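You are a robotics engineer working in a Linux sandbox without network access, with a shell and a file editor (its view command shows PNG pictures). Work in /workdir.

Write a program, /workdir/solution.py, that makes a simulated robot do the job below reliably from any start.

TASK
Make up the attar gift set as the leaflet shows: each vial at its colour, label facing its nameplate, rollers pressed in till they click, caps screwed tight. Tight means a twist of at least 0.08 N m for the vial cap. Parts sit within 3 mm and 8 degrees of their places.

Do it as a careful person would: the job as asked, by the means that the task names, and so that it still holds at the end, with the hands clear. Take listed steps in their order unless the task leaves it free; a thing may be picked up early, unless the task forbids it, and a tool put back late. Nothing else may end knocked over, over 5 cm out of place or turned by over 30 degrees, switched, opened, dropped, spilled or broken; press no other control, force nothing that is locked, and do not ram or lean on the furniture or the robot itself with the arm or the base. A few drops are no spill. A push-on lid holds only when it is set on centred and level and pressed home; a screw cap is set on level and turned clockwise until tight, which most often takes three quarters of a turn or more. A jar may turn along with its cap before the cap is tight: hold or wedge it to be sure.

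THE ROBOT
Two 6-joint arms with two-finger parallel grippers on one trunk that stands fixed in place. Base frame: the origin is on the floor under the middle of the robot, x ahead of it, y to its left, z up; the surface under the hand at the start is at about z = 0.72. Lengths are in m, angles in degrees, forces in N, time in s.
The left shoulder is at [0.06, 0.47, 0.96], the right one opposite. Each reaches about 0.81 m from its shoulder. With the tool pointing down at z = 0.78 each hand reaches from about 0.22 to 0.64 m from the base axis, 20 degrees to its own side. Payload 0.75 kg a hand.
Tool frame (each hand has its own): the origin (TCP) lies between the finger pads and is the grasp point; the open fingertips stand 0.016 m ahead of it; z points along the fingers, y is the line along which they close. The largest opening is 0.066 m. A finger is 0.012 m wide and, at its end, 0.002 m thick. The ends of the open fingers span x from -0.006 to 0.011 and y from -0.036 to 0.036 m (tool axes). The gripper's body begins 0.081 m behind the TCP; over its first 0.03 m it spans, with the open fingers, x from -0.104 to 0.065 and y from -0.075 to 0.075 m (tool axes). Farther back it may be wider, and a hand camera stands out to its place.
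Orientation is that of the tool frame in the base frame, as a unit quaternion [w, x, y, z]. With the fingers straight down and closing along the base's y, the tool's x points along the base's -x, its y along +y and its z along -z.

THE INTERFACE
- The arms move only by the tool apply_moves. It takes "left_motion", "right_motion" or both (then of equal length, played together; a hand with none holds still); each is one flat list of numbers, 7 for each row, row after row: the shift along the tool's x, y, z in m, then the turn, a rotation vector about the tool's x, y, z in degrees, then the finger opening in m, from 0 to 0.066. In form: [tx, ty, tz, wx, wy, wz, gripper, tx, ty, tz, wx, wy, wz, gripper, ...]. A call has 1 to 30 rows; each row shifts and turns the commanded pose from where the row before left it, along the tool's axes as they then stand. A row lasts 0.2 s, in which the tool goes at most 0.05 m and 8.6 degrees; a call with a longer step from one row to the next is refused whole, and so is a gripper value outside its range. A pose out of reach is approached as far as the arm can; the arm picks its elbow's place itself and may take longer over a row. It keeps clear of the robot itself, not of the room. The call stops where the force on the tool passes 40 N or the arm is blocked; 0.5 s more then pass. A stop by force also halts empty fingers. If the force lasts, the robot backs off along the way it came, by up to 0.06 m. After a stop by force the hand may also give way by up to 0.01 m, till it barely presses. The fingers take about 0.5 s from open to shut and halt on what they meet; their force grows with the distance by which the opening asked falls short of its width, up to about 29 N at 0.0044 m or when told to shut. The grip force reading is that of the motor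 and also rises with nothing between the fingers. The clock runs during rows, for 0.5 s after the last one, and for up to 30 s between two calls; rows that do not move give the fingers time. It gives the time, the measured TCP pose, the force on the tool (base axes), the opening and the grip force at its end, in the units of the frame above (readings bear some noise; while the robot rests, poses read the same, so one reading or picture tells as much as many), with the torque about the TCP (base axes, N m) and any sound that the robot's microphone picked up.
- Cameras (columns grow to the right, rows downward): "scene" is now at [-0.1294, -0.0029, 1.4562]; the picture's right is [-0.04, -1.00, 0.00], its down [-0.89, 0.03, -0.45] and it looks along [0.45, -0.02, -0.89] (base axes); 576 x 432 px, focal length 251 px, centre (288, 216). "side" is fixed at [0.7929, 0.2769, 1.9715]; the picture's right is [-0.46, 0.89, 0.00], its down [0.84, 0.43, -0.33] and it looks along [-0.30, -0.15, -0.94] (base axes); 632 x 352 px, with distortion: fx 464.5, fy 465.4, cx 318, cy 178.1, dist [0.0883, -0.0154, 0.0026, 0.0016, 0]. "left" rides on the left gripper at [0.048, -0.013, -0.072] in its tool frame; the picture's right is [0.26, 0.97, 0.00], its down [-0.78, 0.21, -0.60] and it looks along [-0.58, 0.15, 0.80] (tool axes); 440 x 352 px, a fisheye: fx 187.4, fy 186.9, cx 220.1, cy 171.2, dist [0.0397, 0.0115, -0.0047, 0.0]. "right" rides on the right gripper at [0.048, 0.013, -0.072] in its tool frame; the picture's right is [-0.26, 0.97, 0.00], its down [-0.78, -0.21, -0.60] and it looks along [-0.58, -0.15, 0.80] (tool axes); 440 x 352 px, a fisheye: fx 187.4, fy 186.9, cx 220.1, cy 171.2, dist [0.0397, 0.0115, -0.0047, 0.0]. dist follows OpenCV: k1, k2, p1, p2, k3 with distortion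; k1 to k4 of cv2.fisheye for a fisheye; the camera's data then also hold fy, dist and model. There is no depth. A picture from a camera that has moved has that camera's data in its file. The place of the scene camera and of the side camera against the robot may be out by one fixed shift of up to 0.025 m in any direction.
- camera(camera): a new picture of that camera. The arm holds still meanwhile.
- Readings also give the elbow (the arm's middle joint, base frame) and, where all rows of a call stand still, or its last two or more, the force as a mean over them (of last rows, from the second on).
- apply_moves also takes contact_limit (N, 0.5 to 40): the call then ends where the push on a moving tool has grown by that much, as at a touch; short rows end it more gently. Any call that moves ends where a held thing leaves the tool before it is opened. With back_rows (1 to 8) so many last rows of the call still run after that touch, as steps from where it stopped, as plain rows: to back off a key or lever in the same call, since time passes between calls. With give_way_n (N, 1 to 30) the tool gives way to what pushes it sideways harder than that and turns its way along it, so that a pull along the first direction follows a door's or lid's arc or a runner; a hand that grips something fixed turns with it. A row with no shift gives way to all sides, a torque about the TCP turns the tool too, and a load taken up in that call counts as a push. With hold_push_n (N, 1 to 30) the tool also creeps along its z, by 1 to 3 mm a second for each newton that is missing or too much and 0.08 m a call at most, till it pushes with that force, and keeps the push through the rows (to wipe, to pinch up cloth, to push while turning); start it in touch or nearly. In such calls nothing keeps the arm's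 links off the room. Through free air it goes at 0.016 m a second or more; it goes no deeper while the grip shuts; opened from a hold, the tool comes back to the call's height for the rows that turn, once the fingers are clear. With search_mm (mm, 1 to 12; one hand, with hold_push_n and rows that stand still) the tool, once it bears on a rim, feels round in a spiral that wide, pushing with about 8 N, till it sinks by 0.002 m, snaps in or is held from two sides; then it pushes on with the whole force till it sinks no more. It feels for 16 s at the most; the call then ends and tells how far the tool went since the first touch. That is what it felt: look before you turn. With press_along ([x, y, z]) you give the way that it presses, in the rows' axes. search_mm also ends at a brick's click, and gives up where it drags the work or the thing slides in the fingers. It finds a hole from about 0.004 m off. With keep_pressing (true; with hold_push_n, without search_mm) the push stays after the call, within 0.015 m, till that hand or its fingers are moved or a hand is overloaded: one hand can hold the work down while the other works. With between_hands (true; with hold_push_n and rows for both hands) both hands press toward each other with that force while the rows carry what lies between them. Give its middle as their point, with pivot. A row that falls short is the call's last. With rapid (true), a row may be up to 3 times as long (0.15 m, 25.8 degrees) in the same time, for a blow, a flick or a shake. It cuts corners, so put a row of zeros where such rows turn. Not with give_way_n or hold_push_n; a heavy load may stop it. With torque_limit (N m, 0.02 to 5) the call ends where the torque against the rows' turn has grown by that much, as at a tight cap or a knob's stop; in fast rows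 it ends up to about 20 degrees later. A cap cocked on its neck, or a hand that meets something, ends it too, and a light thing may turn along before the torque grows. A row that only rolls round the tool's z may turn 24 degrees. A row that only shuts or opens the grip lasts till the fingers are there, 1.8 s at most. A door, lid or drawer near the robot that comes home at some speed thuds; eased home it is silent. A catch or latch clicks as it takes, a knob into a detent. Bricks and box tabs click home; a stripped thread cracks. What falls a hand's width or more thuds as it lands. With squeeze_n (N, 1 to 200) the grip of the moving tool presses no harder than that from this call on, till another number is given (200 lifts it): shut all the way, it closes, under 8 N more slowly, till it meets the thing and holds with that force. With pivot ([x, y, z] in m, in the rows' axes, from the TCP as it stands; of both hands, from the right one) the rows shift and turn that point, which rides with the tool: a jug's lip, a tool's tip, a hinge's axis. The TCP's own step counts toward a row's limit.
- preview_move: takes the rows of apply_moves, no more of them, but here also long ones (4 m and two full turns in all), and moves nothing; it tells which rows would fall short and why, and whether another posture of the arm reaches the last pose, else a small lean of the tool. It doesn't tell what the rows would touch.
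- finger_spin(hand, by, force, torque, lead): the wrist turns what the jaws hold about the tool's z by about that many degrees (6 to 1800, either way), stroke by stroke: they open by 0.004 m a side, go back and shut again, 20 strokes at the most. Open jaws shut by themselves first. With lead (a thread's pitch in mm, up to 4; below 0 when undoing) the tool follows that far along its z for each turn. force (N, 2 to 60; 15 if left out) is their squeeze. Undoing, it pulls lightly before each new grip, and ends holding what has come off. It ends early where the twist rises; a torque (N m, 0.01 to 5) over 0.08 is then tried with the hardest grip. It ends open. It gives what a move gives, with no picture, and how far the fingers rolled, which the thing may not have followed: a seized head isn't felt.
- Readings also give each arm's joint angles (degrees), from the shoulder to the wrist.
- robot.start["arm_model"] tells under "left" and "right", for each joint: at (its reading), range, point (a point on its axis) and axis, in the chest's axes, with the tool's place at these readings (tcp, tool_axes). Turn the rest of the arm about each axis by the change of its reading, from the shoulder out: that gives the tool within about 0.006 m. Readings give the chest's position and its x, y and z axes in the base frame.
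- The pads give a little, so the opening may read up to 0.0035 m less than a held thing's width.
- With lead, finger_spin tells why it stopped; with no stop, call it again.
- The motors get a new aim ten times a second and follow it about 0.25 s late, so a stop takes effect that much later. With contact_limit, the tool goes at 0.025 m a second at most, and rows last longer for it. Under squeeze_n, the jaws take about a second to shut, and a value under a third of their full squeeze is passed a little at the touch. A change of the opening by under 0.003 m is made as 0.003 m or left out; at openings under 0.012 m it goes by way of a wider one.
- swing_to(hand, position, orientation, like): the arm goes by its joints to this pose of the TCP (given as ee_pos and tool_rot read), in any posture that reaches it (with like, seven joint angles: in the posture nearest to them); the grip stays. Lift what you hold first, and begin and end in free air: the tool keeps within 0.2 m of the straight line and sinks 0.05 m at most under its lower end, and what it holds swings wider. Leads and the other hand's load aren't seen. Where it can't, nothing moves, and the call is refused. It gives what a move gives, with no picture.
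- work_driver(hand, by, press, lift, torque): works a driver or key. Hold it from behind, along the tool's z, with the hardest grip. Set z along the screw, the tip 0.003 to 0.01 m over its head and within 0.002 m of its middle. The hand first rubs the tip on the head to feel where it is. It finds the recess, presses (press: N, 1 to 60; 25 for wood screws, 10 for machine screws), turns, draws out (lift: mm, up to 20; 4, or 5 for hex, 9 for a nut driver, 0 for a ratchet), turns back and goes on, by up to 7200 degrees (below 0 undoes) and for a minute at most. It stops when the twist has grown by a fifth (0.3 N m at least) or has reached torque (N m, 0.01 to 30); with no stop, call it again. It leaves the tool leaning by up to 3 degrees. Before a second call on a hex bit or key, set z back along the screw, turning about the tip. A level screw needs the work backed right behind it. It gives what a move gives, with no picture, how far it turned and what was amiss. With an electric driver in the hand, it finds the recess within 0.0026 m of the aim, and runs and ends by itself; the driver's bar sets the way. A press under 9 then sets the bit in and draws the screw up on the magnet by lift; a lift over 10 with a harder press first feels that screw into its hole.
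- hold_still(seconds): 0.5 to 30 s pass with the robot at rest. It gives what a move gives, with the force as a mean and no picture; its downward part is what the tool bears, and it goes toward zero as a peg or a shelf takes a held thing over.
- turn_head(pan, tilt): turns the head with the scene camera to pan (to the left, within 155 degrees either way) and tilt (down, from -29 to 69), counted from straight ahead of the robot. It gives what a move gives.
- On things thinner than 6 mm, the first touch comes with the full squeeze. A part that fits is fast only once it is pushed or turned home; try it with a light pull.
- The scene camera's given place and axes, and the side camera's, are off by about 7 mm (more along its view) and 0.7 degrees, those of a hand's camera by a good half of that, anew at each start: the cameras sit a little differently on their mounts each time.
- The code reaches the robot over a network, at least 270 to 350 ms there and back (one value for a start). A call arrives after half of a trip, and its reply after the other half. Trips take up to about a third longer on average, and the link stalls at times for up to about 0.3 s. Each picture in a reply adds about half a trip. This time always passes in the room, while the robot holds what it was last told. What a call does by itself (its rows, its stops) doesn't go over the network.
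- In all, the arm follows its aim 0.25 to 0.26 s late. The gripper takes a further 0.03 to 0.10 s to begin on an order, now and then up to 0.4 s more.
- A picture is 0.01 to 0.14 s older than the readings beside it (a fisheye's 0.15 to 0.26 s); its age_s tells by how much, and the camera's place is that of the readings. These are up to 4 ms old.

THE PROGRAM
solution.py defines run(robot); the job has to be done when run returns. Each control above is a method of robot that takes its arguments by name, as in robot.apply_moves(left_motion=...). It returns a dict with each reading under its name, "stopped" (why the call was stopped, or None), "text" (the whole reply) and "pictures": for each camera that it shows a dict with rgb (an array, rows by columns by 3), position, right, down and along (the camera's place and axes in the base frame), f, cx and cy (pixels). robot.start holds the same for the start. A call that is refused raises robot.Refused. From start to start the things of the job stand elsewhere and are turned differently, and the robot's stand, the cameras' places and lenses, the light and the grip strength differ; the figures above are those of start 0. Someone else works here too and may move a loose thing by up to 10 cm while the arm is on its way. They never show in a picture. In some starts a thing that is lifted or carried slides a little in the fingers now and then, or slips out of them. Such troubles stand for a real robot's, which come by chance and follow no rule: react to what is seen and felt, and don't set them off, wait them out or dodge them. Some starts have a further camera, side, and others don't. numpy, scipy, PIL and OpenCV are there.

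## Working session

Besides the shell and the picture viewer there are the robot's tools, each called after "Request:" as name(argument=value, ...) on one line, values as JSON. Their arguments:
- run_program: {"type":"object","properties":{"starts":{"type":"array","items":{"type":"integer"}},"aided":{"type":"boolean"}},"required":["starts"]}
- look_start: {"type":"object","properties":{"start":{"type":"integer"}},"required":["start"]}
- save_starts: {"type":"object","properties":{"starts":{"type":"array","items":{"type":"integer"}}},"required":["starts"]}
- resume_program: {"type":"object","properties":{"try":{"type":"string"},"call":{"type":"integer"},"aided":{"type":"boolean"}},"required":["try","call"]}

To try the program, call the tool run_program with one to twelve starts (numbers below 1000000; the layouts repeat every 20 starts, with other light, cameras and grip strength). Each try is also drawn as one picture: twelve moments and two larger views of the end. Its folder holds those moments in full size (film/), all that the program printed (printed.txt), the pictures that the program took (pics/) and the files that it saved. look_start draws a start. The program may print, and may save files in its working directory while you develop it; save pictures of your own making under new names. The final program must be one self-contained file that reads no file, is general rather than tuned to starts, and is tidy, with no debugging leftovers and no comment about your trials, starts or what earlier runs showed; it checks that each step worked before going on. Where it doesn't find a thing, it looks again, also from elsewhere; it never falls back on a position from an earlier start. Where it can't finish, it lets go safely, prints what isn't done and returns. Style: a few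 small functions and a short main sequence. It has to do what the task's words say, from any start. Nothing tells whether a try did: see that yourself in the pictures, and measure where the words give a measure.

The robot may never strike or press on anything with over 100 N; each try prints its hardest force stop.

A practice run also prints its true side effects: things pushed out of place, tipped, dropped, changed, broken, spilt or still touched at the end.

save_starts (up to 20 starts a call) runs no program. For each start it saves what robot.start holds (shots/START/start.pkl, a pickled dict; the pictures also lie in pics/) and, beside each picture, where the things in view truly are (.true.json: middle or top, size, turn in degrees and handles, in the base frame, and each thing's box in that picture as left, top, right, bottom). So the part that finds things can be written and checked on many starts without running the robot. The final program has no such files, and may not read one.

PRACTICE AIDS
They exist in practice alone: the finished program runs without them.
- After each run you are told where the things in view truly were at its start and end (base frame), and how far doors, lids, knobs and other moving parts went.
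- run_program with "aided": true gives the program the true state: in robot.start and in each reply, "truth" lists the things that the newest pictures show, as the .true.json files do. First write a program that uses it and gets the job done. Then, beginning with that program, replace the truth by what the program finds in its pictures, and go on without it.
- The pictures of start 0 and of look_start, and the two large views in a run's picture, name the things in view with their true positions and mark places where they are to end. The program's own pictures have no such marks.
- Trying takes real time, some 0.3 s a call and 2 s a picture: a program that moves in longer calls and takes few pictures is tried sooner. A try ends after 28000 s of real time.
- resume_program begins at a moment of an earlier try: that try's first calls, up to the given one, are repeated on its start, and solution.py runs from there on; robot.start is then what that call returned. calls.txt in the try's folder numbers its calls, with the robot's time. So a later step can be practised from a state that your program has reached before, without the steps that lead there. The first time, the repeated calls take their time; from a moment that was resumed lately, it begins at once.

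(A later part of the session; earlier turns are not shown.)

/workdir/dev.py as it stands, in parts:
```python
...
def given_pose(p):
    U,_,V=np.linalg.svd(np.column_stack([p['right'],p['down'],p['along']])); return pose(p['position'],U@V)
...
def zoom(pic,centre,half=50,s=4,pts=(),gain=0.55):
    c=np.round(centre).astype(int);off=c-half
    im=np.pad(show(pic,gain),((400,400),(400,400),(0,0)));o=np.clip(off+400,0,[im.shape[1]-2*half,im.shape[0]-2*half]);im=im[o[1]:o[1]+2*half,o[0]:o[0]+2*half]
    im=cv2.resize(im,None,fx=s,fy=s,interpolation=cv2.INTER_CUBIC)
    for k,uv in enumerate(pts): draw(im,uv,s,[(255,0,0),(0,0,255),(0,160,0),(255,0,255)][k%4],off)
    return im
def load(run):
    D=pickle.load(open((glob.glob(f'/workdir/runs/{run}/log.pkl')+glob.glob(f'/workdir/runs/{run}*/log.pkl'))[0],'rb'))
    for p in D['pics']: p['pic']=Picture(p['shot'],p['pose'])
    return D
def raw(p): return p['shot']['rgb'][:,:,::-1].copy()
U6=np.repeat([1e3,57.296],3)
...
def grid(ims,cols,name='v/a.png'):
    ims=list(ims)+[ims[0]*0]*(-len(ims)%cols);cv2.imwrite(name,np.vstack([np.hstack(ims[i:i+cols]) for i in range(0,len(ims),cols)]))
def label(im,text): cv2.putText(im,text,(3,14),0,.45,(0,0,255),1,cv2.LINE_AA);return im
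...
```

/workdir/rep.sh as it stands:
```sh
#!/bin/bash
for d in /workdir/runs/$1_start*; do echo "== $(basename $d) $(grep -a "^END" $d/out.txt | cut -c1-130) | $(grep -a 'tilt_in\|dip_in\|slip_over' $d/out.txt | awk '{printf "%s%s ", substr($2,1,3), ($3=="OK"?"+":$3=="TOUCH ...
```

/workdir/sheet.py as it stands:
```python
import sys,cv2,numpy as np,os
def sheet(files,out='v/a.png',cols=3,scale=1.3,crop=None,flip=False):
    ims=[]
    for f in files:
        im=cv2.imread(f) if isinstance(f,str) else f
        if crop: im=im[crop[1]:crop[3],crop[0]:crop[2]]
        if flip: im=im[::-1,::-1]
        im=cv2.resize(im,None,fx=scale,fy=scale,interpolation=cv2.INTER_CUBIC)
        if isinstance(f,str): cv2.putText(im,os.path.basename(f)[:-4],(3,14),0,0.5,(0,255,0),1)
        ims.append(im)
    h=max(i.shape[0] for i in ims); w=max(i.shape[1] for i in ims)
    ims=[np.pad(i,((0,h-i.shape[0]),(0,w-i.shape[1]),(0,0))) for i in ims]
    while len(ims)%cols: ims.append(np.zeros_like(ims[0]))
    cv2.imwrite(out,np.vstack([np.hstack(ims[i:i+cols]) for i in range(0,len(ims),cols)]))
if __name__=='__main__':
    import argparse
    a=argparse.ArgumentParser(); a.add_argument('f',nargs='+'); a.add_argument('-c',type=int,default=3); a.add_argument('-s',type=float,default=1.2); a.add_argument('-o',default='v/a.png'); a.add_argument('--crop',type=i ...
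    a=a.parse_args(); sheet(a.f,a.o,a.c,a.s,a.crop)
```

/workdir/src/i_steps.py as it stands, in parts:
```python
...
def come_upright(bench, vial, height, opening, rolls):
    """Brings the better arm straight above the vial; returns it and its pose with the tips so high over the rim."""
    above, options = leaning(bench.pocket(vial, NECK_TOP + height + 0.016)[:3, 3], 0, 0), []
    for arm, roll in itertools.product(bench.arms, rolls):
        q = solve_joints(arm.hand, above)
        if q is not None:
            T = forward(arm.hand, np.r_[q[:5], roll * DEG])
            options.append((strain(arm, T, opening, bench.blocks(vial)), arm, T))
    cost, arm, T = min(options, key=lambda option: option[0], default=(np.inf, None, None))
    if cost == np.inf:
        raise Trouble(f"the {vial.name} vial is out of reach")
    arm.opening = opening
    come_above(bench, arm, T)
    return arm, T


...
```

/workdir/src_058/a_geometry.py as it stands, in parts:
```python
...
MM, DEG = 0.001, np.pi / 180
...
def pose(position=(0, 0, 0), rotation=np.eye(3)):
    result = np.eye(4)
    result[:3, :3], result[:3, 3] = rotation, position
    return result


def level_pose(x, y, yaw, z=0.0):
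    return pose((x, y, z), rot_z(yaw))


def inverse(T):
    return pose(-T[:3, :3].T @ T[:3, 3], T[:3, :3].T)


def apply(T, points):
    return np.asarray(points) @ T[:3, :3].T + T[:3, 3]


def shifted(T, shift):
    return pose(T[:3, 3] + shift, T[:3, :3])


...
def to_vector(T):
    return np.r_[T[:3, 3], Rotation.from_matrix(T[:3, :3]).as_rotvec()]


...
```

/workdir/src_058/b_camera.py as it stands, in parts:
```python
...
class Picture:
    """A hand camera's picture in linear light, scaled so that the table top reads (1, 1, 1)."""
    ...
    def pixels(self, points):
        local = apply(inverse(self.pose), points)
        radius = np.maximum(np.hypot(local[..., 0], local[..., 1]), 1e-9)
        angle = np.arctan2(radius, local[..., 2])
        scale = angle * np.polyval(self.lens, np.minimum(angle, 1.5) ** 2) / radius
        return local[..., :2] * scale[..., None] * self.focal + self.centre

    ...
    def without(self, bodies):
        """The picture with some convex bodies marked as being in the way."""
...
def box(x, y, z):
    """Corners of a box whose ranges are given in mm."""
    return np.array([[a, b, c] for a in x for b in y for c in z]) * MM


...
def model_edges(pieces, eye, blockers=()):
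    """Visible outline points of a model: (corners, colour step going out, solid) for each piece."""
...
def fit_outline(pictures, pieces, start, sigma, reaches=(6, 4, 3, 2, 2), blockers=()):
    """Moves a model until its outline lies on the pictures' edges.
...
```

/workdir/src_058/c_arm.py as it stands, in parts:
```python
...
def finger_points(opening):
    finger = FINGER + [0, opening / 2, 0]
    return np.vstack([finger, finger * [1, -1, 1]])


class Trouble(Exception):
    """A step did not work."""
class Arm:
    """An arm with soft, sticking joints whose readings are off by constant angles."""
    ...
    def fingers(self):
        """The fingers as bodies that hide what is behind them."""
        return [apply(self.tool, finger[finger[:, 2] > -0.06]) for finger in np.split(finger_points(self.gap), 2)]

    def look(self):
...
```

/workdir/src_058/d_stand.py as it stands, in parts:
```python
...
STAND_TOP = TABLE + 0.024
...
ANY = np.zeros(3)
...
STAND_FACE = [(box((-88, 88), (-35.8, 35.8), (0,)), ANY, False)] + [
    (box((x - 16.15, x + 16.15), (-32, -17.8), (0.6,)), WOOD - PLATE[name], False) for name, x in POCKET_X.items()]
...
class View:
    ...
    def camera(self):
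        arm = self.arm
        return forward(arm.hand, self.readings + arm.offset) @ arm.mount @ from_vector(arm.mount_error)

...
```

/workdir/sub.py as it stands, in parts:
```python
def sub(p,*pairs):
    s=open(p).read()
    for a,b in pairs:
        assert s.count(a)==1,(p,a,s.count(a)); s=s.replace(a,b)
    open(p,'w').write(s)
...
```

```bash
cd /workdir && sed -n 1,52p src/d_stand.py
```

```text
# ---------------------------------------------------------------- the stand, and calibration on it
STAND_TOP = TABLE + 0.024
POCKET_X = {"rose": -56, "jasmine": 0, "khus": 56}
WOOD = np.array([0.6, 0.24, 0.11])
PLATE = {"rose": np.array([1.3, 0.03, 0.03]), "jasmine": np.array([1.7, 1.3, 0.1]), "khus": np.array([0.2, 0.7, 0.25])}
ANY = np.zeros(3)
POCKETS = {name: (box((x - 12.7, x + 12.7), (-12.7, 12.7), (0,)), ANY, False) for name, x in POCKET_X.items()}
STAND_FACE = [(box((-88, 88), (-35.8, 35.8), (0,)), ANY, False)] + [
    (box((x - 16.15, x + 16.15), (-32, -17.8), (0.6,)), WOOD - PLATE[name], False) for name, x in POCKET_X.items()]
STAND = STAND_FACE + list(POCKETS.values())


def top_view(picture, image, centre, half, height, cell):
    """An image laid out on a level, with x down the rows and y along the columns."""
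    span = np.arange(-half, half, cell)
    x, y = np.meshgrid(centre[0] + span, centre[1] + span, indexing="ij")
    return picture.sample(image, np.dstack([x, y, np.full_like(x, height)]))


def stand_likeness(light):
    """How much pixels look like the stand at all, and like its red, yellow and green plate."""
    red, green, blue = np.moveaxis(light + 0.02, -1, 0)
    rose = (red > 0.6) & (green < 0.13 * red)
    jasmine = (green > 0.8) & (red > green) & (blue < 0.3 * green)
    khus = green > 1.2 * red
    wood = (red > 1.6 * green) & (red > 2.2 * blue) & (red < 1.4)
    return np.dstack([wood | rose | jasmine | khus, rose, jasmine, khus]).astype(np.float32)


def match_stand(picture, centre, half, yaws):
    """The stand's rough pose, from a template laid over the picture's top view."""
    cell = 0.003
    likeness = stand_likeness(picture.light)
    likeness[..., 0] = (2 * likeness[..., 0] - 1) * picture.free
    view = top_view(picture, likeness, centre, half + 0.105, STAND_TOP, cell)
    grid, best = np.mgrid[-35:36, -35:36].transpose(1, 2, 0) * cell / MM, (-np.inf, None)
    for yaw in yaws:
        x, y = np.moveaxis(grid @ rot_z(yaw)[:2, :2], -1, 0)
        body = 1.5 * ((abs(x) < 88) & (abs(y) < 37)) - 0.5 * ((abs(x) < 104) & (abs(y) < 56))
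        plates = [2.0 * ((abs(x - at) < 20) & (abs(y + 25) < 12)) for at in POCKET_X.values()]
        template = np.dstack([body] + plates).astype(np.float32)
        _, score, _, (column, row) = cv2.minMaxLoc(cv2.matchTemplate(view, template, cv2.TM_CCORR))
        if score > best[0]:
            position = np.r_[centre[:2] + np.array([row, column]) * cell - half, STAND_TOP]
            best = score, pose(position, rot_z(yaw))
    return best[1]


def search_stand(picture, centre, half, yaws):
    """The best outline fit of the stand near a place, where the camera's pose is only roughly known."""
    rough = match_stand(picture, centre, half, yaws)
    fits = [fit_outline([picture], STAND, rough @ from_vector([0, 0, z, 0, 0, 0]), (10, 10, 15, 4, 4, 5),
```

```bash
cd /workdir && cat > t86.py <<'E'
from dev import *
import re
d='runs/059_start130/'
calls=[(int(l.split()[0]),float(l.split()[1]),l.split()[3]) for l in open(d+'calls.txt')]
cams=[c for c in calls if c[2]=='camera']
# pictures after which the program thought long
slow=[(a[0],round(b[1]-a[1],1)) for a,b in zip(calls,calls[1:]) if a[2]=='camera' and b[1]-a[1]>4.5 and a[0]>200]
print(slow)
ims=[]
for n in (1157,1189,1221,1192):
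    f=glob.glob(d+f'pics/{n}_*.png')[0]; ims.append(label(cv2.resize(cv2.imread(f),None,fx=1.3,fy=1.3),f[-14:]))
grid(ims,2)
E
python3 t86.py; cat runs/059_start130/pics/1221_*.json | tr -d ' \n' | cut -c1-600
```

```text
[(225, 6.8), (227, 6.8), (266, 5.1), (296, 17.8), (301, 6.4), (333, 17.7), (338, 5.9), (340, 9.0), (395, 5.0), (425, 18.4), (430, 6.6), (432, 8.2), (452, 4.8), (454, 8.9), (548, 4.9), (578, 12.8), (580, 5.2), (610, 13.1), (612, 5.1), (642, 12.9), (644, 5.0), (674, 12.5), (676, 5.2), (683, 4.6), (706, 12.9), (708, 5.0), (738, 12.7), (740, 4.9), (770, 12.6), (772, 4.9), (802, 12.4), (804, 5.0), (834, 12.5), (836, 4.9), (866, 12.7), (868, 4.9), (898, 12.3), (900, 5.0), (930, 11.7), (933, 4.8), (963, 12.4), (965, 5.0), (995, 11.7), (997, 5.0), (1027, 11.9), (1029, 4.9), (1059, 11.6), (1061, 5.0), (1091, 11.8), (1093, 4.9), (1123, 12.0), (1125, 5.1), (1155, 11.9), (1157, 5.0), (1187, 12.3), (1189, 5.0), (1219, 11.9), (1221, 5.1)]Traceback (most recent call last):
  File "/workdir/t86.py", line 11, in <module>
    f=glob.glob(d+f'pics/{n}_*.png')[0]; ims.append(label(cv2.resize(cv2.imread(f),None,fx=1.3,fy=1.3),f[-14:]))
      ~~~~~~~~~~~~~~~~~~~~~~~~~~~~~~^^^
IndexError: list index out of range
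cat: 'runs/059_start130/pics/1221_*.json': No such file or directory
```

View /workdir/v/a.png

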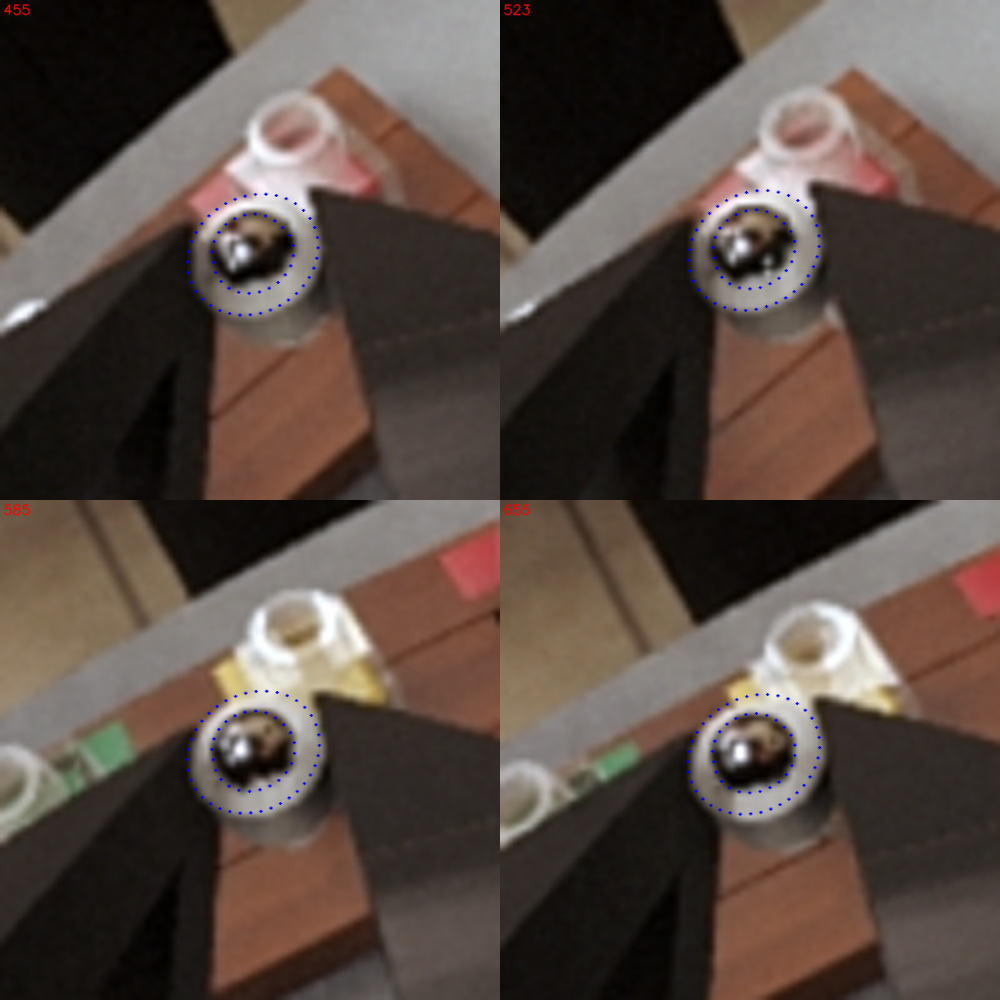

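```bash
cd /workdir && ls runs/059_start130/pics | grep png | sort -n | tail -5; ls runs/059_start130/pics | grep png | sort -n | awk -F_ '$1>535 && $1<585' | tr '\n' ' '; cat > t86.py <<'E'
from dev import *
d='runs/059_start130/'
fs=sorted(glob.glob(d+'pics/*.png'),key=lambda f:int(os.path.basename(f).split('_')[0]))
cams=[int(l.split()[0]) for l in open(d+'calls.txt') if 'camera' in l]
print(len(fs),len(cams))
fs=dict(zip(cams,fs[-len(cams):]))
ims=[label(cv2.resize(cv2.imread(fs[n]),None,fx=1.3,fy=1.3),str(n)+fs[n][-14:]) for n in (266,548,580,1221)]
grid(ims,2)
E
python3 t86.py
```

```text
1280_right.png
1283_right.png
1285_right.png
1287_right.png
1289_right.png
547_right.png 454 450
```

View /workdir/v/a.png

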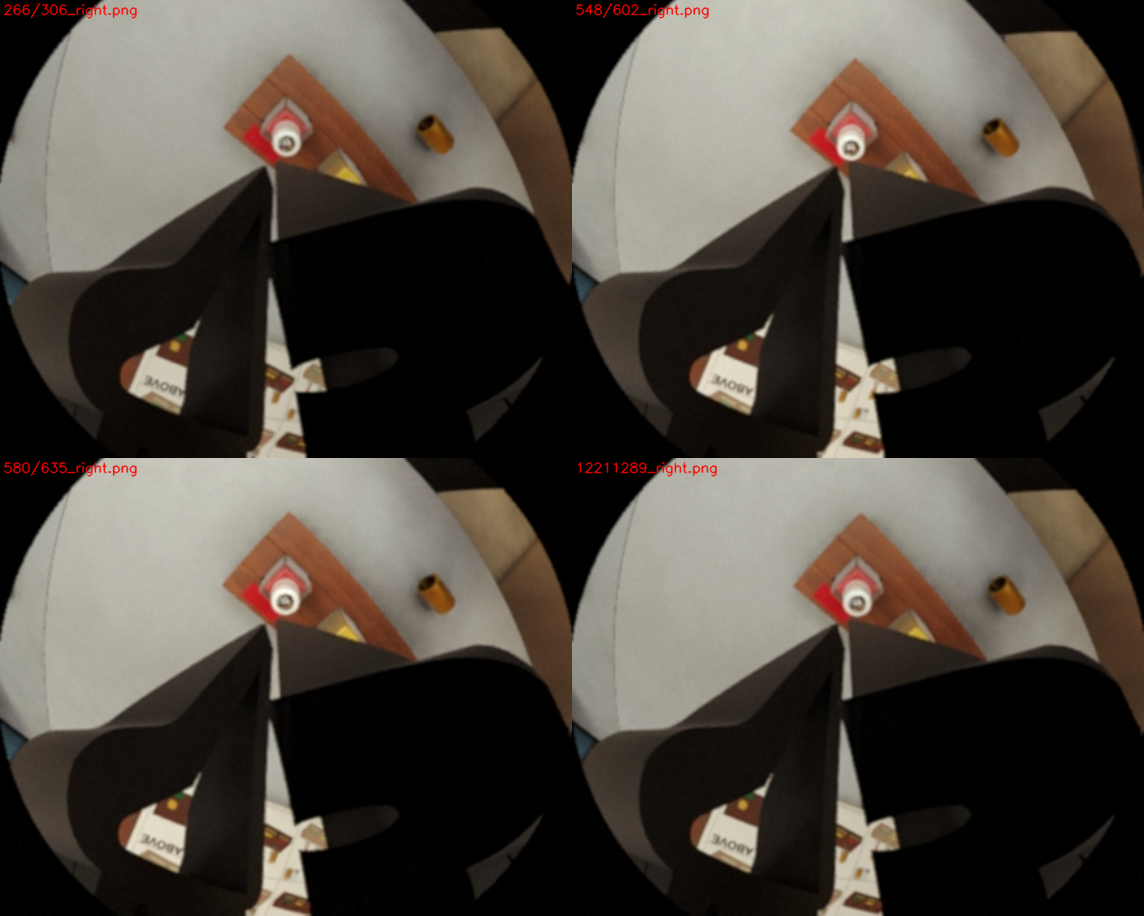

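```bash
cd /workdir && cat > t87.py <<'E'
from dev import *
import json
d='runs/059_start130/pics/'
ims=[]
BODY=[(box((-88, 88), (-35.8, 35.8), (-24,0)), ANY, False)]+STAND_FACE[1:]
for n in ('306','1289'):
    j=json.load(open(d+n+'_right.json')); j['rgb']=cv2.imread(d+n+'_right.png')[:,:,::-1]; j['dist']=np.array(j['dist'])
    pic=Picture(j,given_pose(j))
    S=level_pose(.361,-.04,83*DEG,STAND_TOP)
    for M in (STAND_FACE,BODY):
        fits=[fit_outline([pic],M,shifted(S,np.array([x,y,z])*MM),(6,6,4,1,1,3),(6,4,3,2,2)) for x in (-6,0,6) for y in (-6,0,6) for z in (-5,0,5)]
        f=max(fits,key=lambda f:f.count)
        hid=[apply(f.pose@pose((x*MM,0,0)),box((-13,13),(-13,13),(0,58))) for x in (-56,0,56)]
        f=fit_outline([pic],M,f.pose,(4,4,2,.5,.5,3),(3,2,2),hid)
        print(n,f.score,f.count,to_vector(inverse(S)@f.pose)*U6)
        pts,_,_=model_edges(M,apply(inverse(f.pose),pic.eye),[apply(inverse(f.pose),b) for b in hid])
        ims.append(zoom(pic,np.array([240,100]),80,3.5 and 3,[pic.pixels(apply(f.pose,pts))]))
grid(ims,2)
E
OMP_NUM_THREADS=1 python3 t87.py
```

```text
306 0.9923664122137404 130 [-12.79   7.16  11.09  -0.18   0.84   2.71]
306 0.9923664122137404 130 [-12.79   7.16  11.09  -0.18   0.84   2.71]
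1289 1.0 129 [-12.78   6.93  10.96  -0.3    0.68   2.66]
1289 1.0 129 [-12.78   6.93  10.96  -0.3    0.68   2.66]
```

View /workdir/v/a.png

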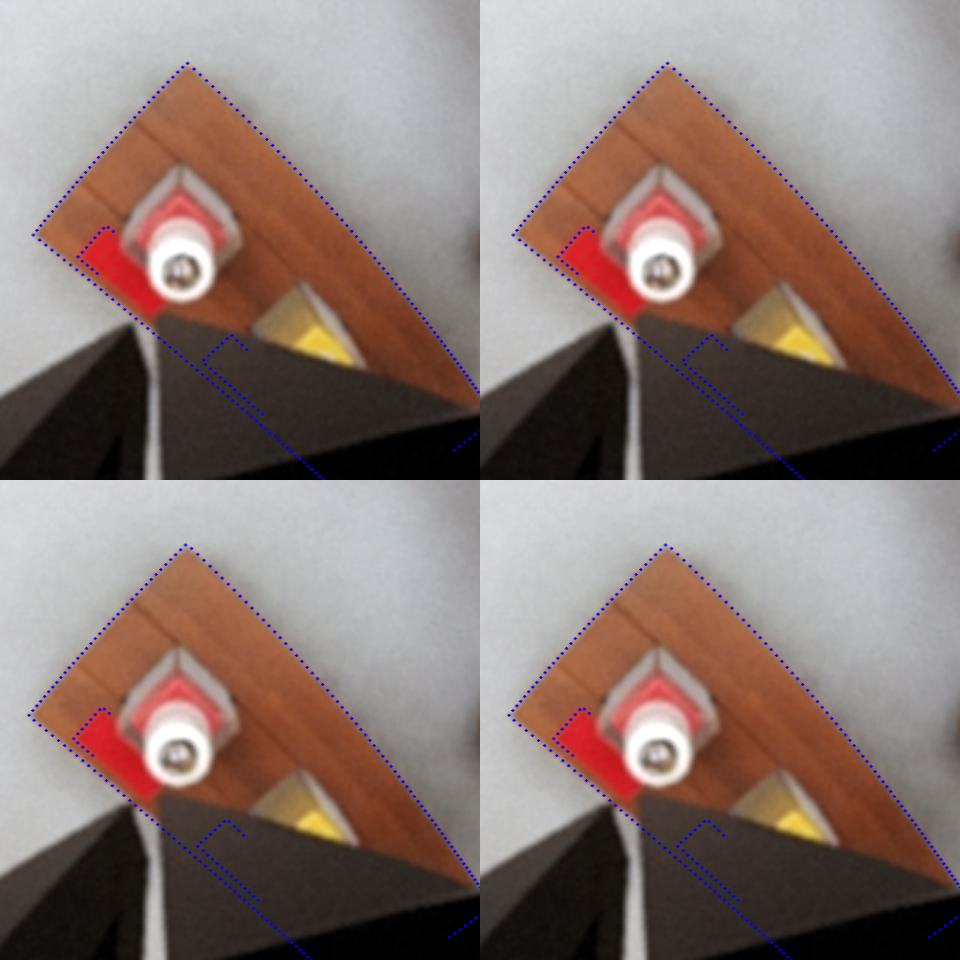

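```bash
cd /workdir && ./dbuild.sh; for d in runs/04[4-7]_start* runs/05[01567]_start*; do echo "$(grep -a -o 'fit([0-9.]*' $d/out.txt | cut -c5- | sort -n | head -3 | tr '\n' ' ') $d"; done | sort -n | head -14; sed -n 52,104p src/d_stand.py
```

```text
 runs/044_start47
 runs/045_start47
0.23 0.77 0.77  runs/046_start57
0.30 0.69 0.73  runs/047_start64
0.30 0.79 0.80  runs/051_start83
0.36 0.48 0.75  runs/055_start96
0.46 0.85 0.86  runs/046_start56
0.54 0.75 0.78  runs/056_start103
0.56 0.87 0.89  runs/046_start53
0.57 0.78 0.86  runs/050_start71
0.65 0.74 0.79  runs/055_start94
0.66 0.67 0.68  runs/056_start106
0.66 0.71 0.72  runs/055_start93
0.67 0.74 0.82  runs/050_start78
    fits = [fit_outline([picture], STAND, rough @ from_vector([0, 0, z, 0, 0, 0]), (10, 10, 15, 4, 4, 5),
                        (6, 5, 4, 3, 2, 2)) for z in (-0.012, 0, 0.012)]
    return max(fits, key=lambda fit: fit.count)


@dataclass
class View:
    arm: Arm
    readings: np.ndarray
    picture: Picture
    stand: np.ndarray = None
    weight: np.ndarray = None
    error: float = np.inf

    def take(self, fit):
        """Keeps a good fit as the stand's pose against the camera."""
        good = fit.score > 0.6 and fit.count > 80
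        self.stand = inverse(self.picture.pose) @ fit.pose if good else None
        floor = np.diag(np.repeat([0.35 * MM, 0.12 * DEG], 3) ** 2)
        self.weight = np.linalg.cholesky(np.linalg.inv(9 * np.linalg.pinv(fit.information) + floor)).T
        return good

    def camera(self):
        arm = self.arm
        return forward(arm.hand, self.readings + arm.offset) @ arm.mount @ from_vector(arm.mount_error)

    def misfit(self, stand):
        return self.weight @ to_vector(inverse(self.camera() @ self.stand) @ stand)


def adjust(arms, views, stand):
    """Sets the joint offsets and camera mounts so that all views agree; returns the stand's pose."""
    spread = np.r_[[2 * DEG] * 6, [4 * MM] * 3, [0.5 * DEG] * 3, 3 * MM, 3 * MM, 1 * DEG]
    spread = np.r_[np.tile(spread, len(arms)), 0.1, 0.1, 0.5]

    def unpack(x):
        middle, seen = stand @ level_pose(*(x * spread)[-3:]), {}
        for arm, values in zip(arms, (x * spread)[:-3].reshape(-1, 15)):
            arm.offset, arm.mount_error, seen[arm] = values[:6], values[6:12], middle @ level_pose(*values[12:])
        return middle, seen

    def misfits(x):
        seen = unpack(x)[1]
        gaps = np.array([view.misfit(seen[view.arm]) for view in views if view.stand is not None])
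        return np.r_[(gaps / (1 + (gaps ** 2).sum(1, keepdims=True) / 9) ** 0.25).ravel(), x]

    start = np.r_[np.concatenate([np.r_[arm.offset, arm.mount_error, 0, 0, 0] for arm in arms]), 0, 0, 0] / spread
    middle, seen = unpack(least_squares(misfits, start, max_nfev=25).x)
    for view in views:
        view.picture.pose = view.camera()
        view.error = np.inf if view.stand is None else np.linalg.norm(view.misfit(seen[view.arm]))
    return middle
```

Request:
run_program(starts=[130,134], aided=true)

```text
start 130: the program ran to its end; ended at 2620 s after 1277 calls; force stops 0; side effects: none; picture: runs/060_start130/film.png
truly, at the start (base frame, m): attar gift stand middle [0.54, -0.06, 0.732], turned 81.0 degrees; rose attar vial middle [0.412, -0.18, 0.75], turned 143.0 degrees; jasmine attar vial middle [0.475, -0.19, 0.75], turned -48.0 degrees; khus attar vial middle [0.459, -0.086, 0.75], turned -53.0 degrees; roller plug middle [0.299, 0.292, 0.727], turned 50.0 degrees; vial cap middle [0.282, 0.013, 0.731], turned -89.0 degrees; roller plug middle [0.408, 0.138, 0.727], turned -16.0 degrees; vial cap middle [0.363, 0.212, 0.731], turned -74.0 degrees; roller plug middle [0.464, 0.145, 0.727], turned -158.0 degrees; vial cap middle [0.427, 0.362, 0.731], turned -95.0 degrees; leaflet middle [0.767, 0.114, 0.853], turned -94.0 degrees
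truly, at the end (base frame, m): attar gift stand middle [0.353, -0.035, 0.732], turned 82.0 degrees; rose attar vial middle [0.345, -0.09, 0.758], turned 83.0 degrees; jasmine attar vial middle [0.353, -0.034, 0.758], turned 81.0 degrees; khus attar vial middle [0.361, 0.021, 0.758], turned 82.0 degrees; roller plug middle [0.353, -0.034, 0.791], turned 40.0 degrees; vial cap middle [0.282, 0.013, 0.731], turned -89.0 degrees; roller plug middle [0.345, -0.09, 0.792], turned 76.0 degrees; vial cap middle [0.363, 0.212, 0.731], turned -74.0 degrees; roller plug middle [0.361, 0.021, 0.791], turned 52.0 degrees; vial cap middle [0.427, 0.362, 0.731], turned -95.0 degrees; new dial middle [0.49, -0.44, 0.727], turned -90.0 degrees; knurled dome nut middle [0.42, -0.69, 0.784], turned -90.0 degrees; minute hand middle [0.439, -0.69, 0.774], turned -90.0 degrees; hour hand middle [0.432, -0.69, 0.765], turned -90.0 degrees; knurled ring nut middle [0.42, -0.69, 0.757], turned -90.0 degrees; stained dial middle [0.42, -0.69, 0.757], turned -90.0 degrees
8, 791, 791, 792]
[2, 3, 3] troubles 25

start 134: the program ran to its end; ended at 1866 s after 897 calls; force stops 0; side effects: none; picture: runs/060_start134/film.png
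truly, at the start (base frame, m): attar gift stand middle [0.387, 0.004, 0.732], turned 127.0 degrees; rose attar vial middle [0.469, -0.292, 0.75], turned 138.0 degrees; jasmine attar vial middle [0.342, -0.163, 0.75], turned -25.0 degrees; khus attar vial middle [0.35, -0.258, 0.75], turned 105.0 degrees; roller plug middle [0.303, 0.159, 0.727], turned 158.0 degrees; vial cap middle [0.431, 0.14, 0.731], turned -178.0 degrees; vial cap middle [0.365, 0.173, 0.731], turned 11.0 degrees; vial cap middle [0.326, 0.232, 0.731], turned -71.0 degrees
truly, at the end (base frame, m): attar gift stand middle [0.334, -0.004, 0.732], turned 125.0 degrees; rose attar vial middle [0.365, -0.05, 0.758], turned 125.0 degrees; jasmine attar vial middle [0.333, -0.004, 0.758], turned 124.0 degrees; khus attar vial middle [0.302, 0.042, 0.758], turned 123.0 degrees; vial cap middle [0.365, -0.05, 0.791], turned -134.0 degrees; vial cap middle [0.302, 0.042, 0.792], turned -135.0 degrees; vial cap middle [0.333, -0.004, 0.791], turned -131.0 degrees; new dial middle [0.49, -0.49, 0.727], turned -90.0 degrees; knurled dome nut middle [0.42, -0.74, 0.784], turned -90.0 degrees; minute hand middle [0.439, -0.74, 0.774], turned -90.0 degrees; hour hand middle [0.432, -0.74, 0.765], turned -90.0 degrees; knurled ring nut middle [0.42, -0.74, 0.757], turned -90.0 degrees; stained dial middle [0.42, -0.74, 0.757], turned -90.0 degrees; onyx clock case middle [0.414, -0.74, 0.752], turned -90.0 degrees
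91, 791, 791, 792]
[5, 5, 5] troubles 0
```

```bash
cd /workdir && ./rep.sh 060 | cut -c1-260 | head -20; grep -a "calibrated" runs/060_start13*/out.txt; grep -a "fit(0.[0-7]" runs/060_start130/out.txt | head -20
```

```text
== 060_start130 END [2, 3, 3] troubles 25 yaws [1, -1, 0] z [758, 758, 758, 791, 791, 792] | jas+ khu+ ros+ rol. rol- rol+ rol. rol+ rol. rol+ | turns 
TROUBLE n115 the arm was stopped on its way
TROUBLE n339 the stand is not where it was seen
TROUBLE n558 the stand is not where it was seen
TROUBLE n590 the stand is not where it was seen
TROUBLE n623 the stand is not where it was seen
TROUBLE n656 the stand is not where it was seen
TROUBLE n688 the stand is not where it was seen
TROUBLE n720 the stand is not where it was seen
TROUBLE n753 the stand is not where it was seen
TROUBLE n786 the stand is not where it was seen
TROUBLE n818 the stand is not where it was seen
TROUBLE n851 the stand is not where it was seen
TROUBLE n884 the stand is not where it was seen
TROUBLE n916 the stand is not where it was seen
TROUBLE n948 the stand is not where it was seen
TROUBLE n981 the stand is not where it was seen
TROUBLE n1014 the stand is not where it was seen
TROUBLE n1046 the stand is not where it was seen
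TROUBLE n1078 the stand is not where it was seen
runs/060_start130/out.txt:calibrated n44 [(array([-0.18, -0.24,  0.35,  0.78, -0.51, -1.38]), array([ 0.73, -2.68, -0.78,  0.19,  0.65,  0.37])), (array([ 0.11, -0.26,  0.25,  0.31, -0.94,  2.5 ]), array([ 3.49,  1.09, 15.03,  0.01, -0.36, -0.13]))]
runs/060_start134/out.txt:calibrated n44 [(array([-0.34, -0.42,  0.6 ,  0.42, -0.44, -2.77]), array([ 3.13,  1.24, -6.36,  0.09,  0.66,  0.22])), (array([-0.88, -0.27,  0.24,  1.96,  1.59, -0.23]), array([ 2.32, -0.13, -1.69, -0.15, -0.09, -0.13]))]
   fit(0.00 0 moved 0.0) stand n339 est [353.9  -34.34 732.  ] tilt 0 yaw 82 true-est [-0.9  -0.66  0.  ] tilt 0 yaw 82.0
   fit(0.00 0 moved 0.0) stand n590 est [353.9  -33.59 732.  ] tilt 0 yaw 82 true-est [-0.9  -1.41  0.  ] tilt 0 yaw 82.0
   fit(0.00 0 moved 0.0) stand n623 est [353.73 -33.59 732.  ] tilt 0 yaw 82 true-est [-0.73 -1.41  0.  ] tilt 0 yaw 82.0
   fit(0.00 0 moved 0.0) stand n656 est [353.82 -33.76 732.  ] tilt 0 yaw 82 true-est [-0.82 -1.24  0.  ] tilt 0 yaw 82.0
   fit(0.00 0 moved 0.0) stand n688 est [354.12 -33.68 732.  ] tilt 0 yaw 82 true-est [-1.12 -1.32  0.  ] tilt 0 yaw 82.0
   fit(0.00 0 moved 0.0) stand n720 est [354.03 -33.87 732.  ] tilt 0 yaw 82 true-est [-1.03 -1.13  0.  ] tilt 0 yaw 82.0
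   fit(0.00 0 moved 0.0) stand n753 est [353.96 -33.64 732.  ] tilt 0 yaw 82 true-est [-0.96 -1.36  0.  ] tilt 0 yaw 82.0
   fit(0.00 0 moved 0.0) stand n818 est [354.18 -33.25 732.  ] tilt 0 yaw 82 true-est [-1.18 -1.75  0.  ] tilt 0 yaw 82.0
   fit(0.00 0 moved 0.0) stand n851 est [353.8  -33.85 732.  ] tilt 0 yaw 82 true-est [-0.8  -1.15  0.  ] tilt 0 yaw 82.0
   fit(0.00 0 moved 0.0) stand n916 est [354.21 -33.74 732.  ] tilt 0 yaw 82 true-est [-1.21 -1.26  0.  ] tilt 0 yaw 82.0
   fit(0.00 0 moved 0.0) stand n948 est [353.85 -33.54 732.  ] tilt 0 yaw 82 true-est [-0.85 -1.46  0.  ] tilt 0 yaw 82.0
   fit(0.71 5 moved 4.2) stand n981 est [353.92 -33.53 732.  ] tilt 0 yaw 82 true-est [-0.92 -1.47  0.  ] tilt 0 yaw 82.0
   fit(0.00 0 moved 0.0) stand n1014 est [354.02 -33.79 732.  ] tilt 0 yaw 82 true-est [-1.02 -1.21  0.  ] tilt 0 yaw 82.0
   fit(0.00 0 moved 0.0) stand n1046 est [354.08 -33.5  732.  ] tilt 0 yaw 82 true-est [-1.08 -1.5   0.  ] tilt 0 yaw 82.0
   fit(0.00 0 moved 0.0) stand n1078 est [353.79 -33.34 732.  ] tilt 0 yaw 82 true-est [-0.79 -1.66  0.  ] tilt 0 yaw 82.0
   fit(0.00 0 moved 0.0) stand n1110 est [353.74 -33.65 732.  ] tilt 0 yaw 82 true-est [-0.74 -1.35  0.  ] tilt 0 yaw 82.0
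   fit(0.00 0 moved 0.0) stand n1142 est [353.83 -33.49 732.  ] tilt 0 yaw 82 true-est [-0.83 -1.51  0.  ] tilt 0 yaw 82.0
   fit(0.00 0 moved 0.0) stand n1174 est [354.05 -33.46 732.  ] tilt 0 yaw 82 true-est [-1.05 -1.54  0.  ] tilt 0 yaw 82.0
   fit(0.00 0 moved 0.0) stand n1207 est [354.07 -33.89 732.  ] tilt 0 yaw 82 true-est [-1.07 -1.11  0.  ] tilt 0 yaw 82.0
```

```bash
cd /workdir && cat > t88.py <<'E'
from dev import *
ims=[]
for run,tags in (('060_start130',None),('060_start134',None)):
    D=load(run)
    P=[p for p in D['pics'] if p['tag'].startswith('press_roller')][:1]+[p for p in D['pics'] if p['tag'].startswith('pick_up') and p['hand']=='right'][:1]+[p for p in D['pics'] if p['tag'].startswith('look_at') and p['hand']=='right'][:1]
    for p in P:
        arm=Arm.__new__(Arm); 
        class A: tool=p['tool']; gap=p['gap']
        pic=p['pic'].without(Arm.fingers.fget(A))
        im=raw(p); im[pic.free<.5,2]=160
        ims.append(label(im,run+' '+str(p['n'])))
grid(ims,3)
E
OMP_NUM_THREADS=1 python3 t88.py; grep -n "fingers" src/*.py | grep -v '"""\|f"'
```

```text
src/c_arm.py:55:    def fingers(self):
src/c_arm.py:65:        return picture if self.part else picture.without(self.fingers)
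src/g_plan.py:49:    fingers = clearance(apply(T, finger_points(opening)), blocks)
src/g_plan.py:51:    if fingers < 0.002 or body < 0.008:
src/g_plan.py:54:            + beyond(abs(q[5]) / DEG - 140, 15) + beyond(0.009 - fingers, 0.004) + beyond(0.025 - body, 0.012))
src/h_hands.py:72:    Where its height is not well known, it may also have slid down in the fingers.
src/i_steps.py:18:    hiding += [apply(arm.tool @ arm.held, 1.15 * arm.part.kind.hull), *arm.fingers] if arm.part else []
```

View /workdir/v/a.png

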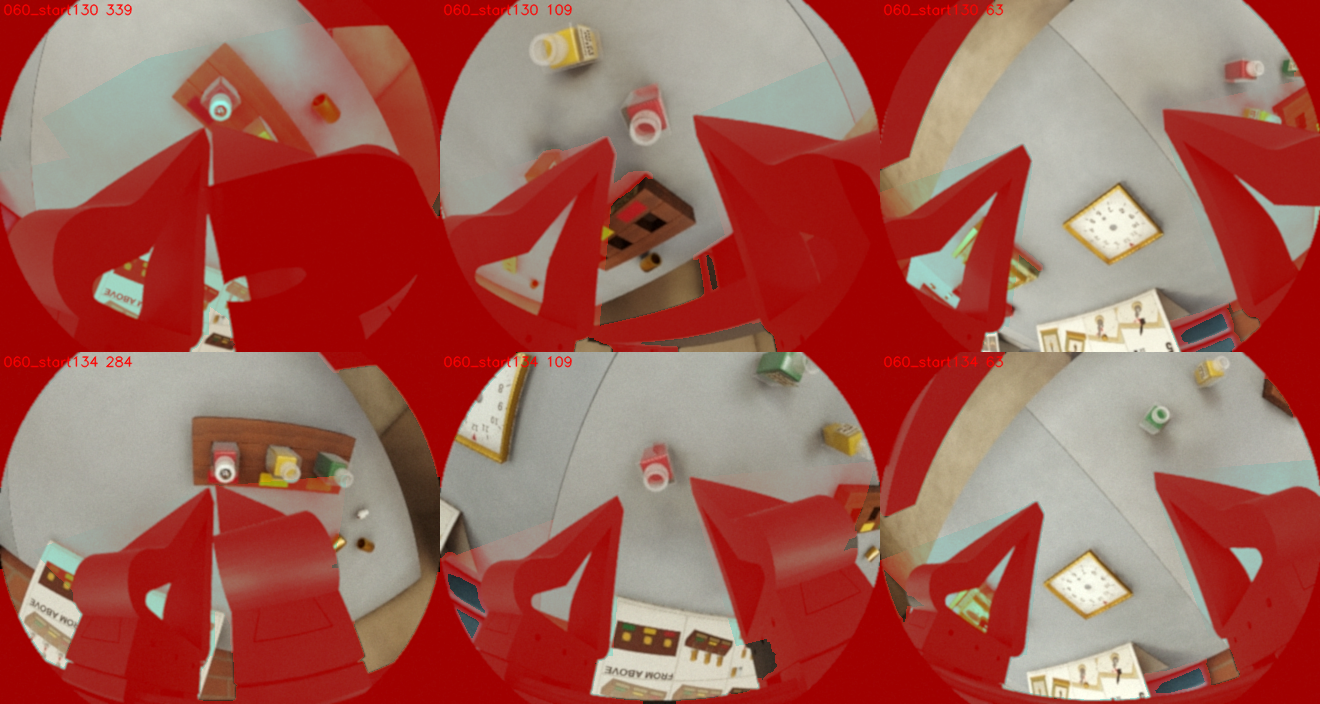

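```bash
cd /workdir && cat > e20.py <<'E'
from sub import *
sub('src/c_arm.py',('''        """The fingers as bodies that hide what is behind them."""
        return [apply(self.tool, finger[finger[:, 2] > -0.06]) for finger in np.split(finger_points(self.gap), 2)]
''','''        """The fingers as bodies that hide what is behind them, without their knuckles right beside the camera."""
        points = finger_points(self.gap)
        return np.split(apply(self.tool, points[(points[:, 0] < 0.026) & (points[:, 2] > -0.06)]), 2)
'''))
sub('src/i_steps.py',('''    """Brings the better arm straight above the vial; returns it and its pose with the tips so high over the rim."""
''','''    """Brings an arm straight above the vial, another way after a setback.

    Returns the arm and its pose with the fingertips so high over the rim.
    """
'''),('''    cost, arm, T = min(options, key=lambda option: option[0], default=(np.inf, None, None))
    if cost == np.inf:
        raise Trouble(f"the {vial.name} vial is out of reach")
''','''    options = sorted((option for option in options if option[0] < np.inf), key=lambda option: option[0])
    if not options:
        raise Trouble(f"the {vial.name} vial is out of reach")
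    _, arm, T = options[(bench.tries[vial] - 1) // 2 % len(options)]
'''))
E
python3 e20.py && sed -i 's/another way after a setback/another way after repeated setbacks/' src/i_steps.py && OMP_NUM_THREADS=1 python3 t88.py; python3 - <<'E'
import glob,pickle,numpy as np
np.set_printoptions(precision=1,suppress=True,linewidth=200)
M=[]
for f in glob.glob('/workdir/runs/0[3-6]*/cal_*.pkl'):
    c=pickle.load(open(f,'rb'))[1]; M+=[c[h][2][:3]*1e3 for h in c]
M=np.array(M); print(len(M),M.std(0),np.percentile(M,[0,1,5,50,95,99,100],axis=0).T)
E
sed -n 36,56p src/g_plan.py; sed -n '/^def plan_stand/,$p' src/g_plan.py
```

```text
188 [2.4 2.4 4.9] [[ -7.8  -5.2  -4.   -0.1   3.8   5.6   6.4]
 [ -6.3  -4.6  -3.4   0.3   4.3   5.5   6. ]
 [-15.2 -12.8  -9.   -0.5   6.6  10.2  15. ]]


def pointing(T):
    """The level direction in which a tool points; for one that points straight down, toward its camera."""
    return unit((T[:3, 2] + 0.1 * T[:3, 0]) * [1, 1, 0])


def strain(arm, T, opening, blocks, back=0.0, slant=0.1):
    """How awkward it is to come down to a tool pose, maybe from so far back; infinite where it cannot be done."""
    q = reachable(arm.hand, T) if abs(T[2, 1]) < slant and T[2, 2] < -0.2 else None
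    above = None if q is None else reachable(arm.hand, shifted(T, HOVER - back * pointing(T)))
    if above is None:
        return np.inf
    fingers = clearance(apply(T, finger_points(opening)), blocks)
    body = min(clearance(body_points(arm.hand, joints), blocks + [slab(0)]) for joints in (q, above)[:1 + bool(back)])
    if fingers < 0.002 or body < 0.008:
        return np.inf
    return (beyond(60 - q[2] / DEG, 15) + beyond(28 - q[4] / DEG, 10) + (q[3] / DEG / 130) ** 2
            + beyond(abs(q[5]) / DEG - 140, 15) + beyond(0.009 - fingers, 0.004) + beyond(0.025 - body, 0.012))


def plan_stand(bench):
    """A move that brings the stand where the arms can work on it, or None if it is best left where it is."""
    blocks, now = bench.blocks(bench, *VIALS), bench.stand
    picks = {(arm, grasp): grasp.dislike + strain(arm, now @ grasp.pose, grasp.opening, around)
             for arm in bench.arms for grasp, around in stand_grasps(bench)}
    picks = sorted([(cost, way) for way, cost in picks.items() if cost < np.inf], key=lambda pick: pick[0])
    goals = [level_pose(x, y, heading(now[:, 0]) + turn * DEG, STAND_TOP) for x in np.arange(0.28, 0.47, 0.015)
             for y in np.arange(-0.15, 0.16, 0.015) for turn in range(-90, 91, 15)]
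    goals = [(stand_dislike(bench, T, blocks) + np.linalg.norm(to_vector(inverse(now) @ T) * [8, 8, 0, 0, 0, 1]), T)
             for T in goals if clearance(apply(T, STAND_POINTS), blocks) > 0.008]
    if any(bench.stage.values()):
        goals = [(dislike + 20 * (not slides_freely(now, T, blocks)), T) for dislike, T in goals
                 if dislike < 30 and slides_freely(now, T, bench.room)]
    best = Carry(stand_dislike(bench, now, blocks) - 2)
    for dislike, T in sorted(goals, key=lambda goal: goal[0])[:400]:
        for cost, (arm, grasp) in picks:
            if dislike + cost < best.cost:
                total = dislike + cost + strain(arm, T @ grasp.pose, grasp.opening, blocks)
                best = Carry(total, arm, grasp, now, T, True) if total < best.cost else best
    return best if best.arm else None
```

View /workdir/v/a.png

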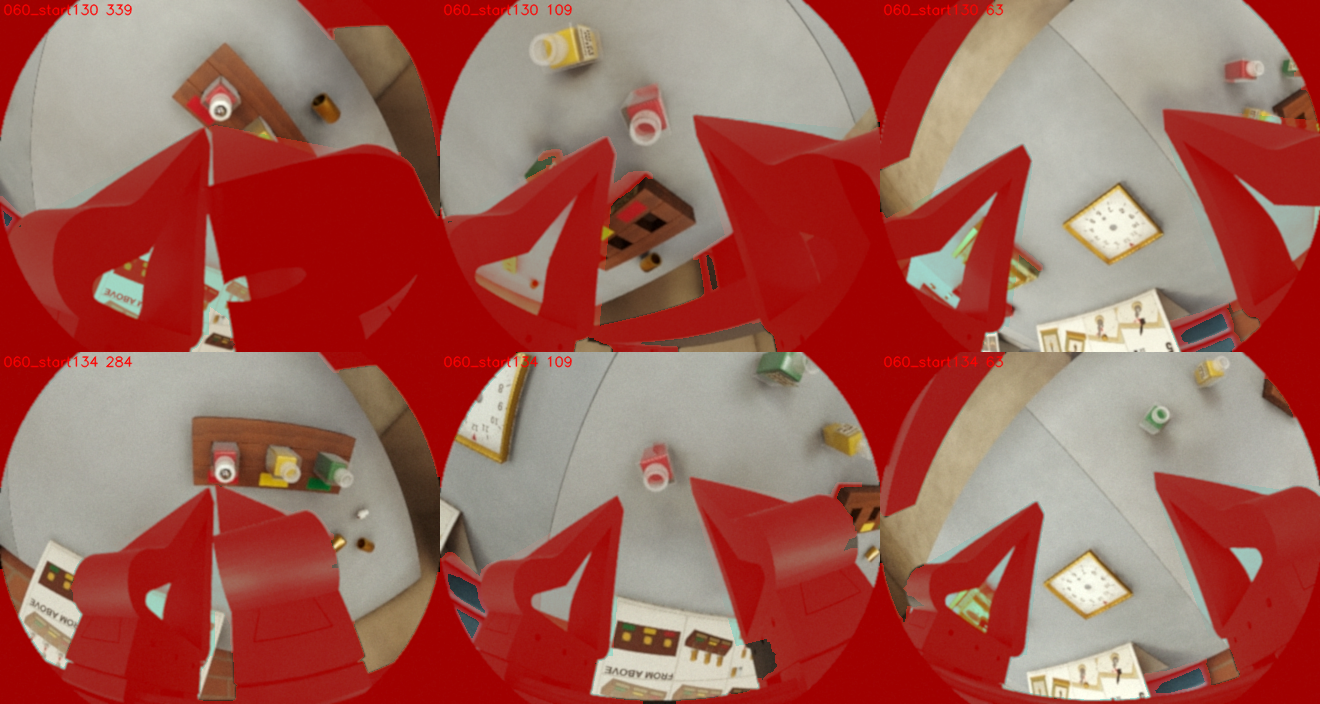

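Request:
save_starts(starts=[1000,1001,1002,1003,1004,1005,1006,1007,1008,1009,1010,1011,1012,1013,1014,1015,1016,1017,1018,1019])

```text
shots/1000: start.pkl, pics/000_scene.true.json, pics/000_right.true.json, pics/000_left.true.json, pics/000_side.true.json
shots/1001: start.pkl, pics/000_scene.true.json, pics/000_right.true.json, pics/000_left.true.json, pics/000_side.true.json
shots/1002: start.pkl, pics/000_scene.true.json, pics/000_right.true.json, pics/000_left.true.json, pics/000_side.true.json
shots/1003: start.pkl, pics/000_scene.true.json, pics/000_right.true.json, pics/000_left.true.json, pics/000_side.true.json
shots/1004: start.pkl, pics/000_scene.true.json, pics/000_right.true.json, pics/000_left.true.json, pics/000_side.true.json
shots/1005: start.pkl, pics/000_scene.true.json, pics/000_right.true.json, pics/000_left.true.json, pics/000_side.true.json
shots/1006: start.pkl, pics/000_scene.true.json, pics/000_right.true.json, pics/000_left.true.json, pics/000_side.true.json
shots/1007: start.pkl, pics/000_scene.true.json, pics/000_right.true.json, pics/000_left.true.json, pics/000_side.true.json
shots/1008: start.pkl, pics/000_scene.true.json, pics/000_right.true.json, pics/000_left.true.json, pics/000_side.true.json
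shots/1009: start.pkl, pics/000_scene.true.json, pics/000_right.true.json, pics/000_left.true.json, pics/000_side.true.json
shots/1010: start.pkl, pics/000_scene.true.json, pics/000_right.true.json, pics/000_left.true.json, pics/000_side.true.json
shots/1011: start.pkl, pics/000_scene.true.json, pics/000_right.true.json, pics/000_left.true.json, pics/000_side.true.json
shots/1012: start.pkl, pics/000_scene.true.json, pics/000_right.true.json, pics/000_left.true.json, pics/000_side.true.json
shots/1013: start.pkl, pics/000_scene.true.json, pics/000_right.true.json, pics/000_left.true.json, pics/000_side.true.json
shots/1014: start.pkl, pics/000_scene.true.json, pics/000_right.true.json, pics/000_left.true.json, pics/000_side.true.json
shots/1015: start.pkl, pics/000_scene.true.json, pics/000_right.true.json, pics/000_left.true.json, pics/000_side.true.json
shots/1016: start.pkl, pics/000_scene.true.json, pics/000_right.true.json, pics/000_left.true.json, pics/000_side.true.json
shots/1017: start.pkl, pics/000_scene.true.json, pics/000_right.true.json, pics/000_left.true.json, pics/000_side.true.json
shots/1018: start.pkl, pics/000_scene.true.json, pics/000_right.true.json, pics/000_left.true.json, pics/000_side.true.json
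shots/1019: start.pkl, pics/000_scene.true.json, pics/000_right.true.json, pics/000_left.true.json, pics/000_side.true.json
```

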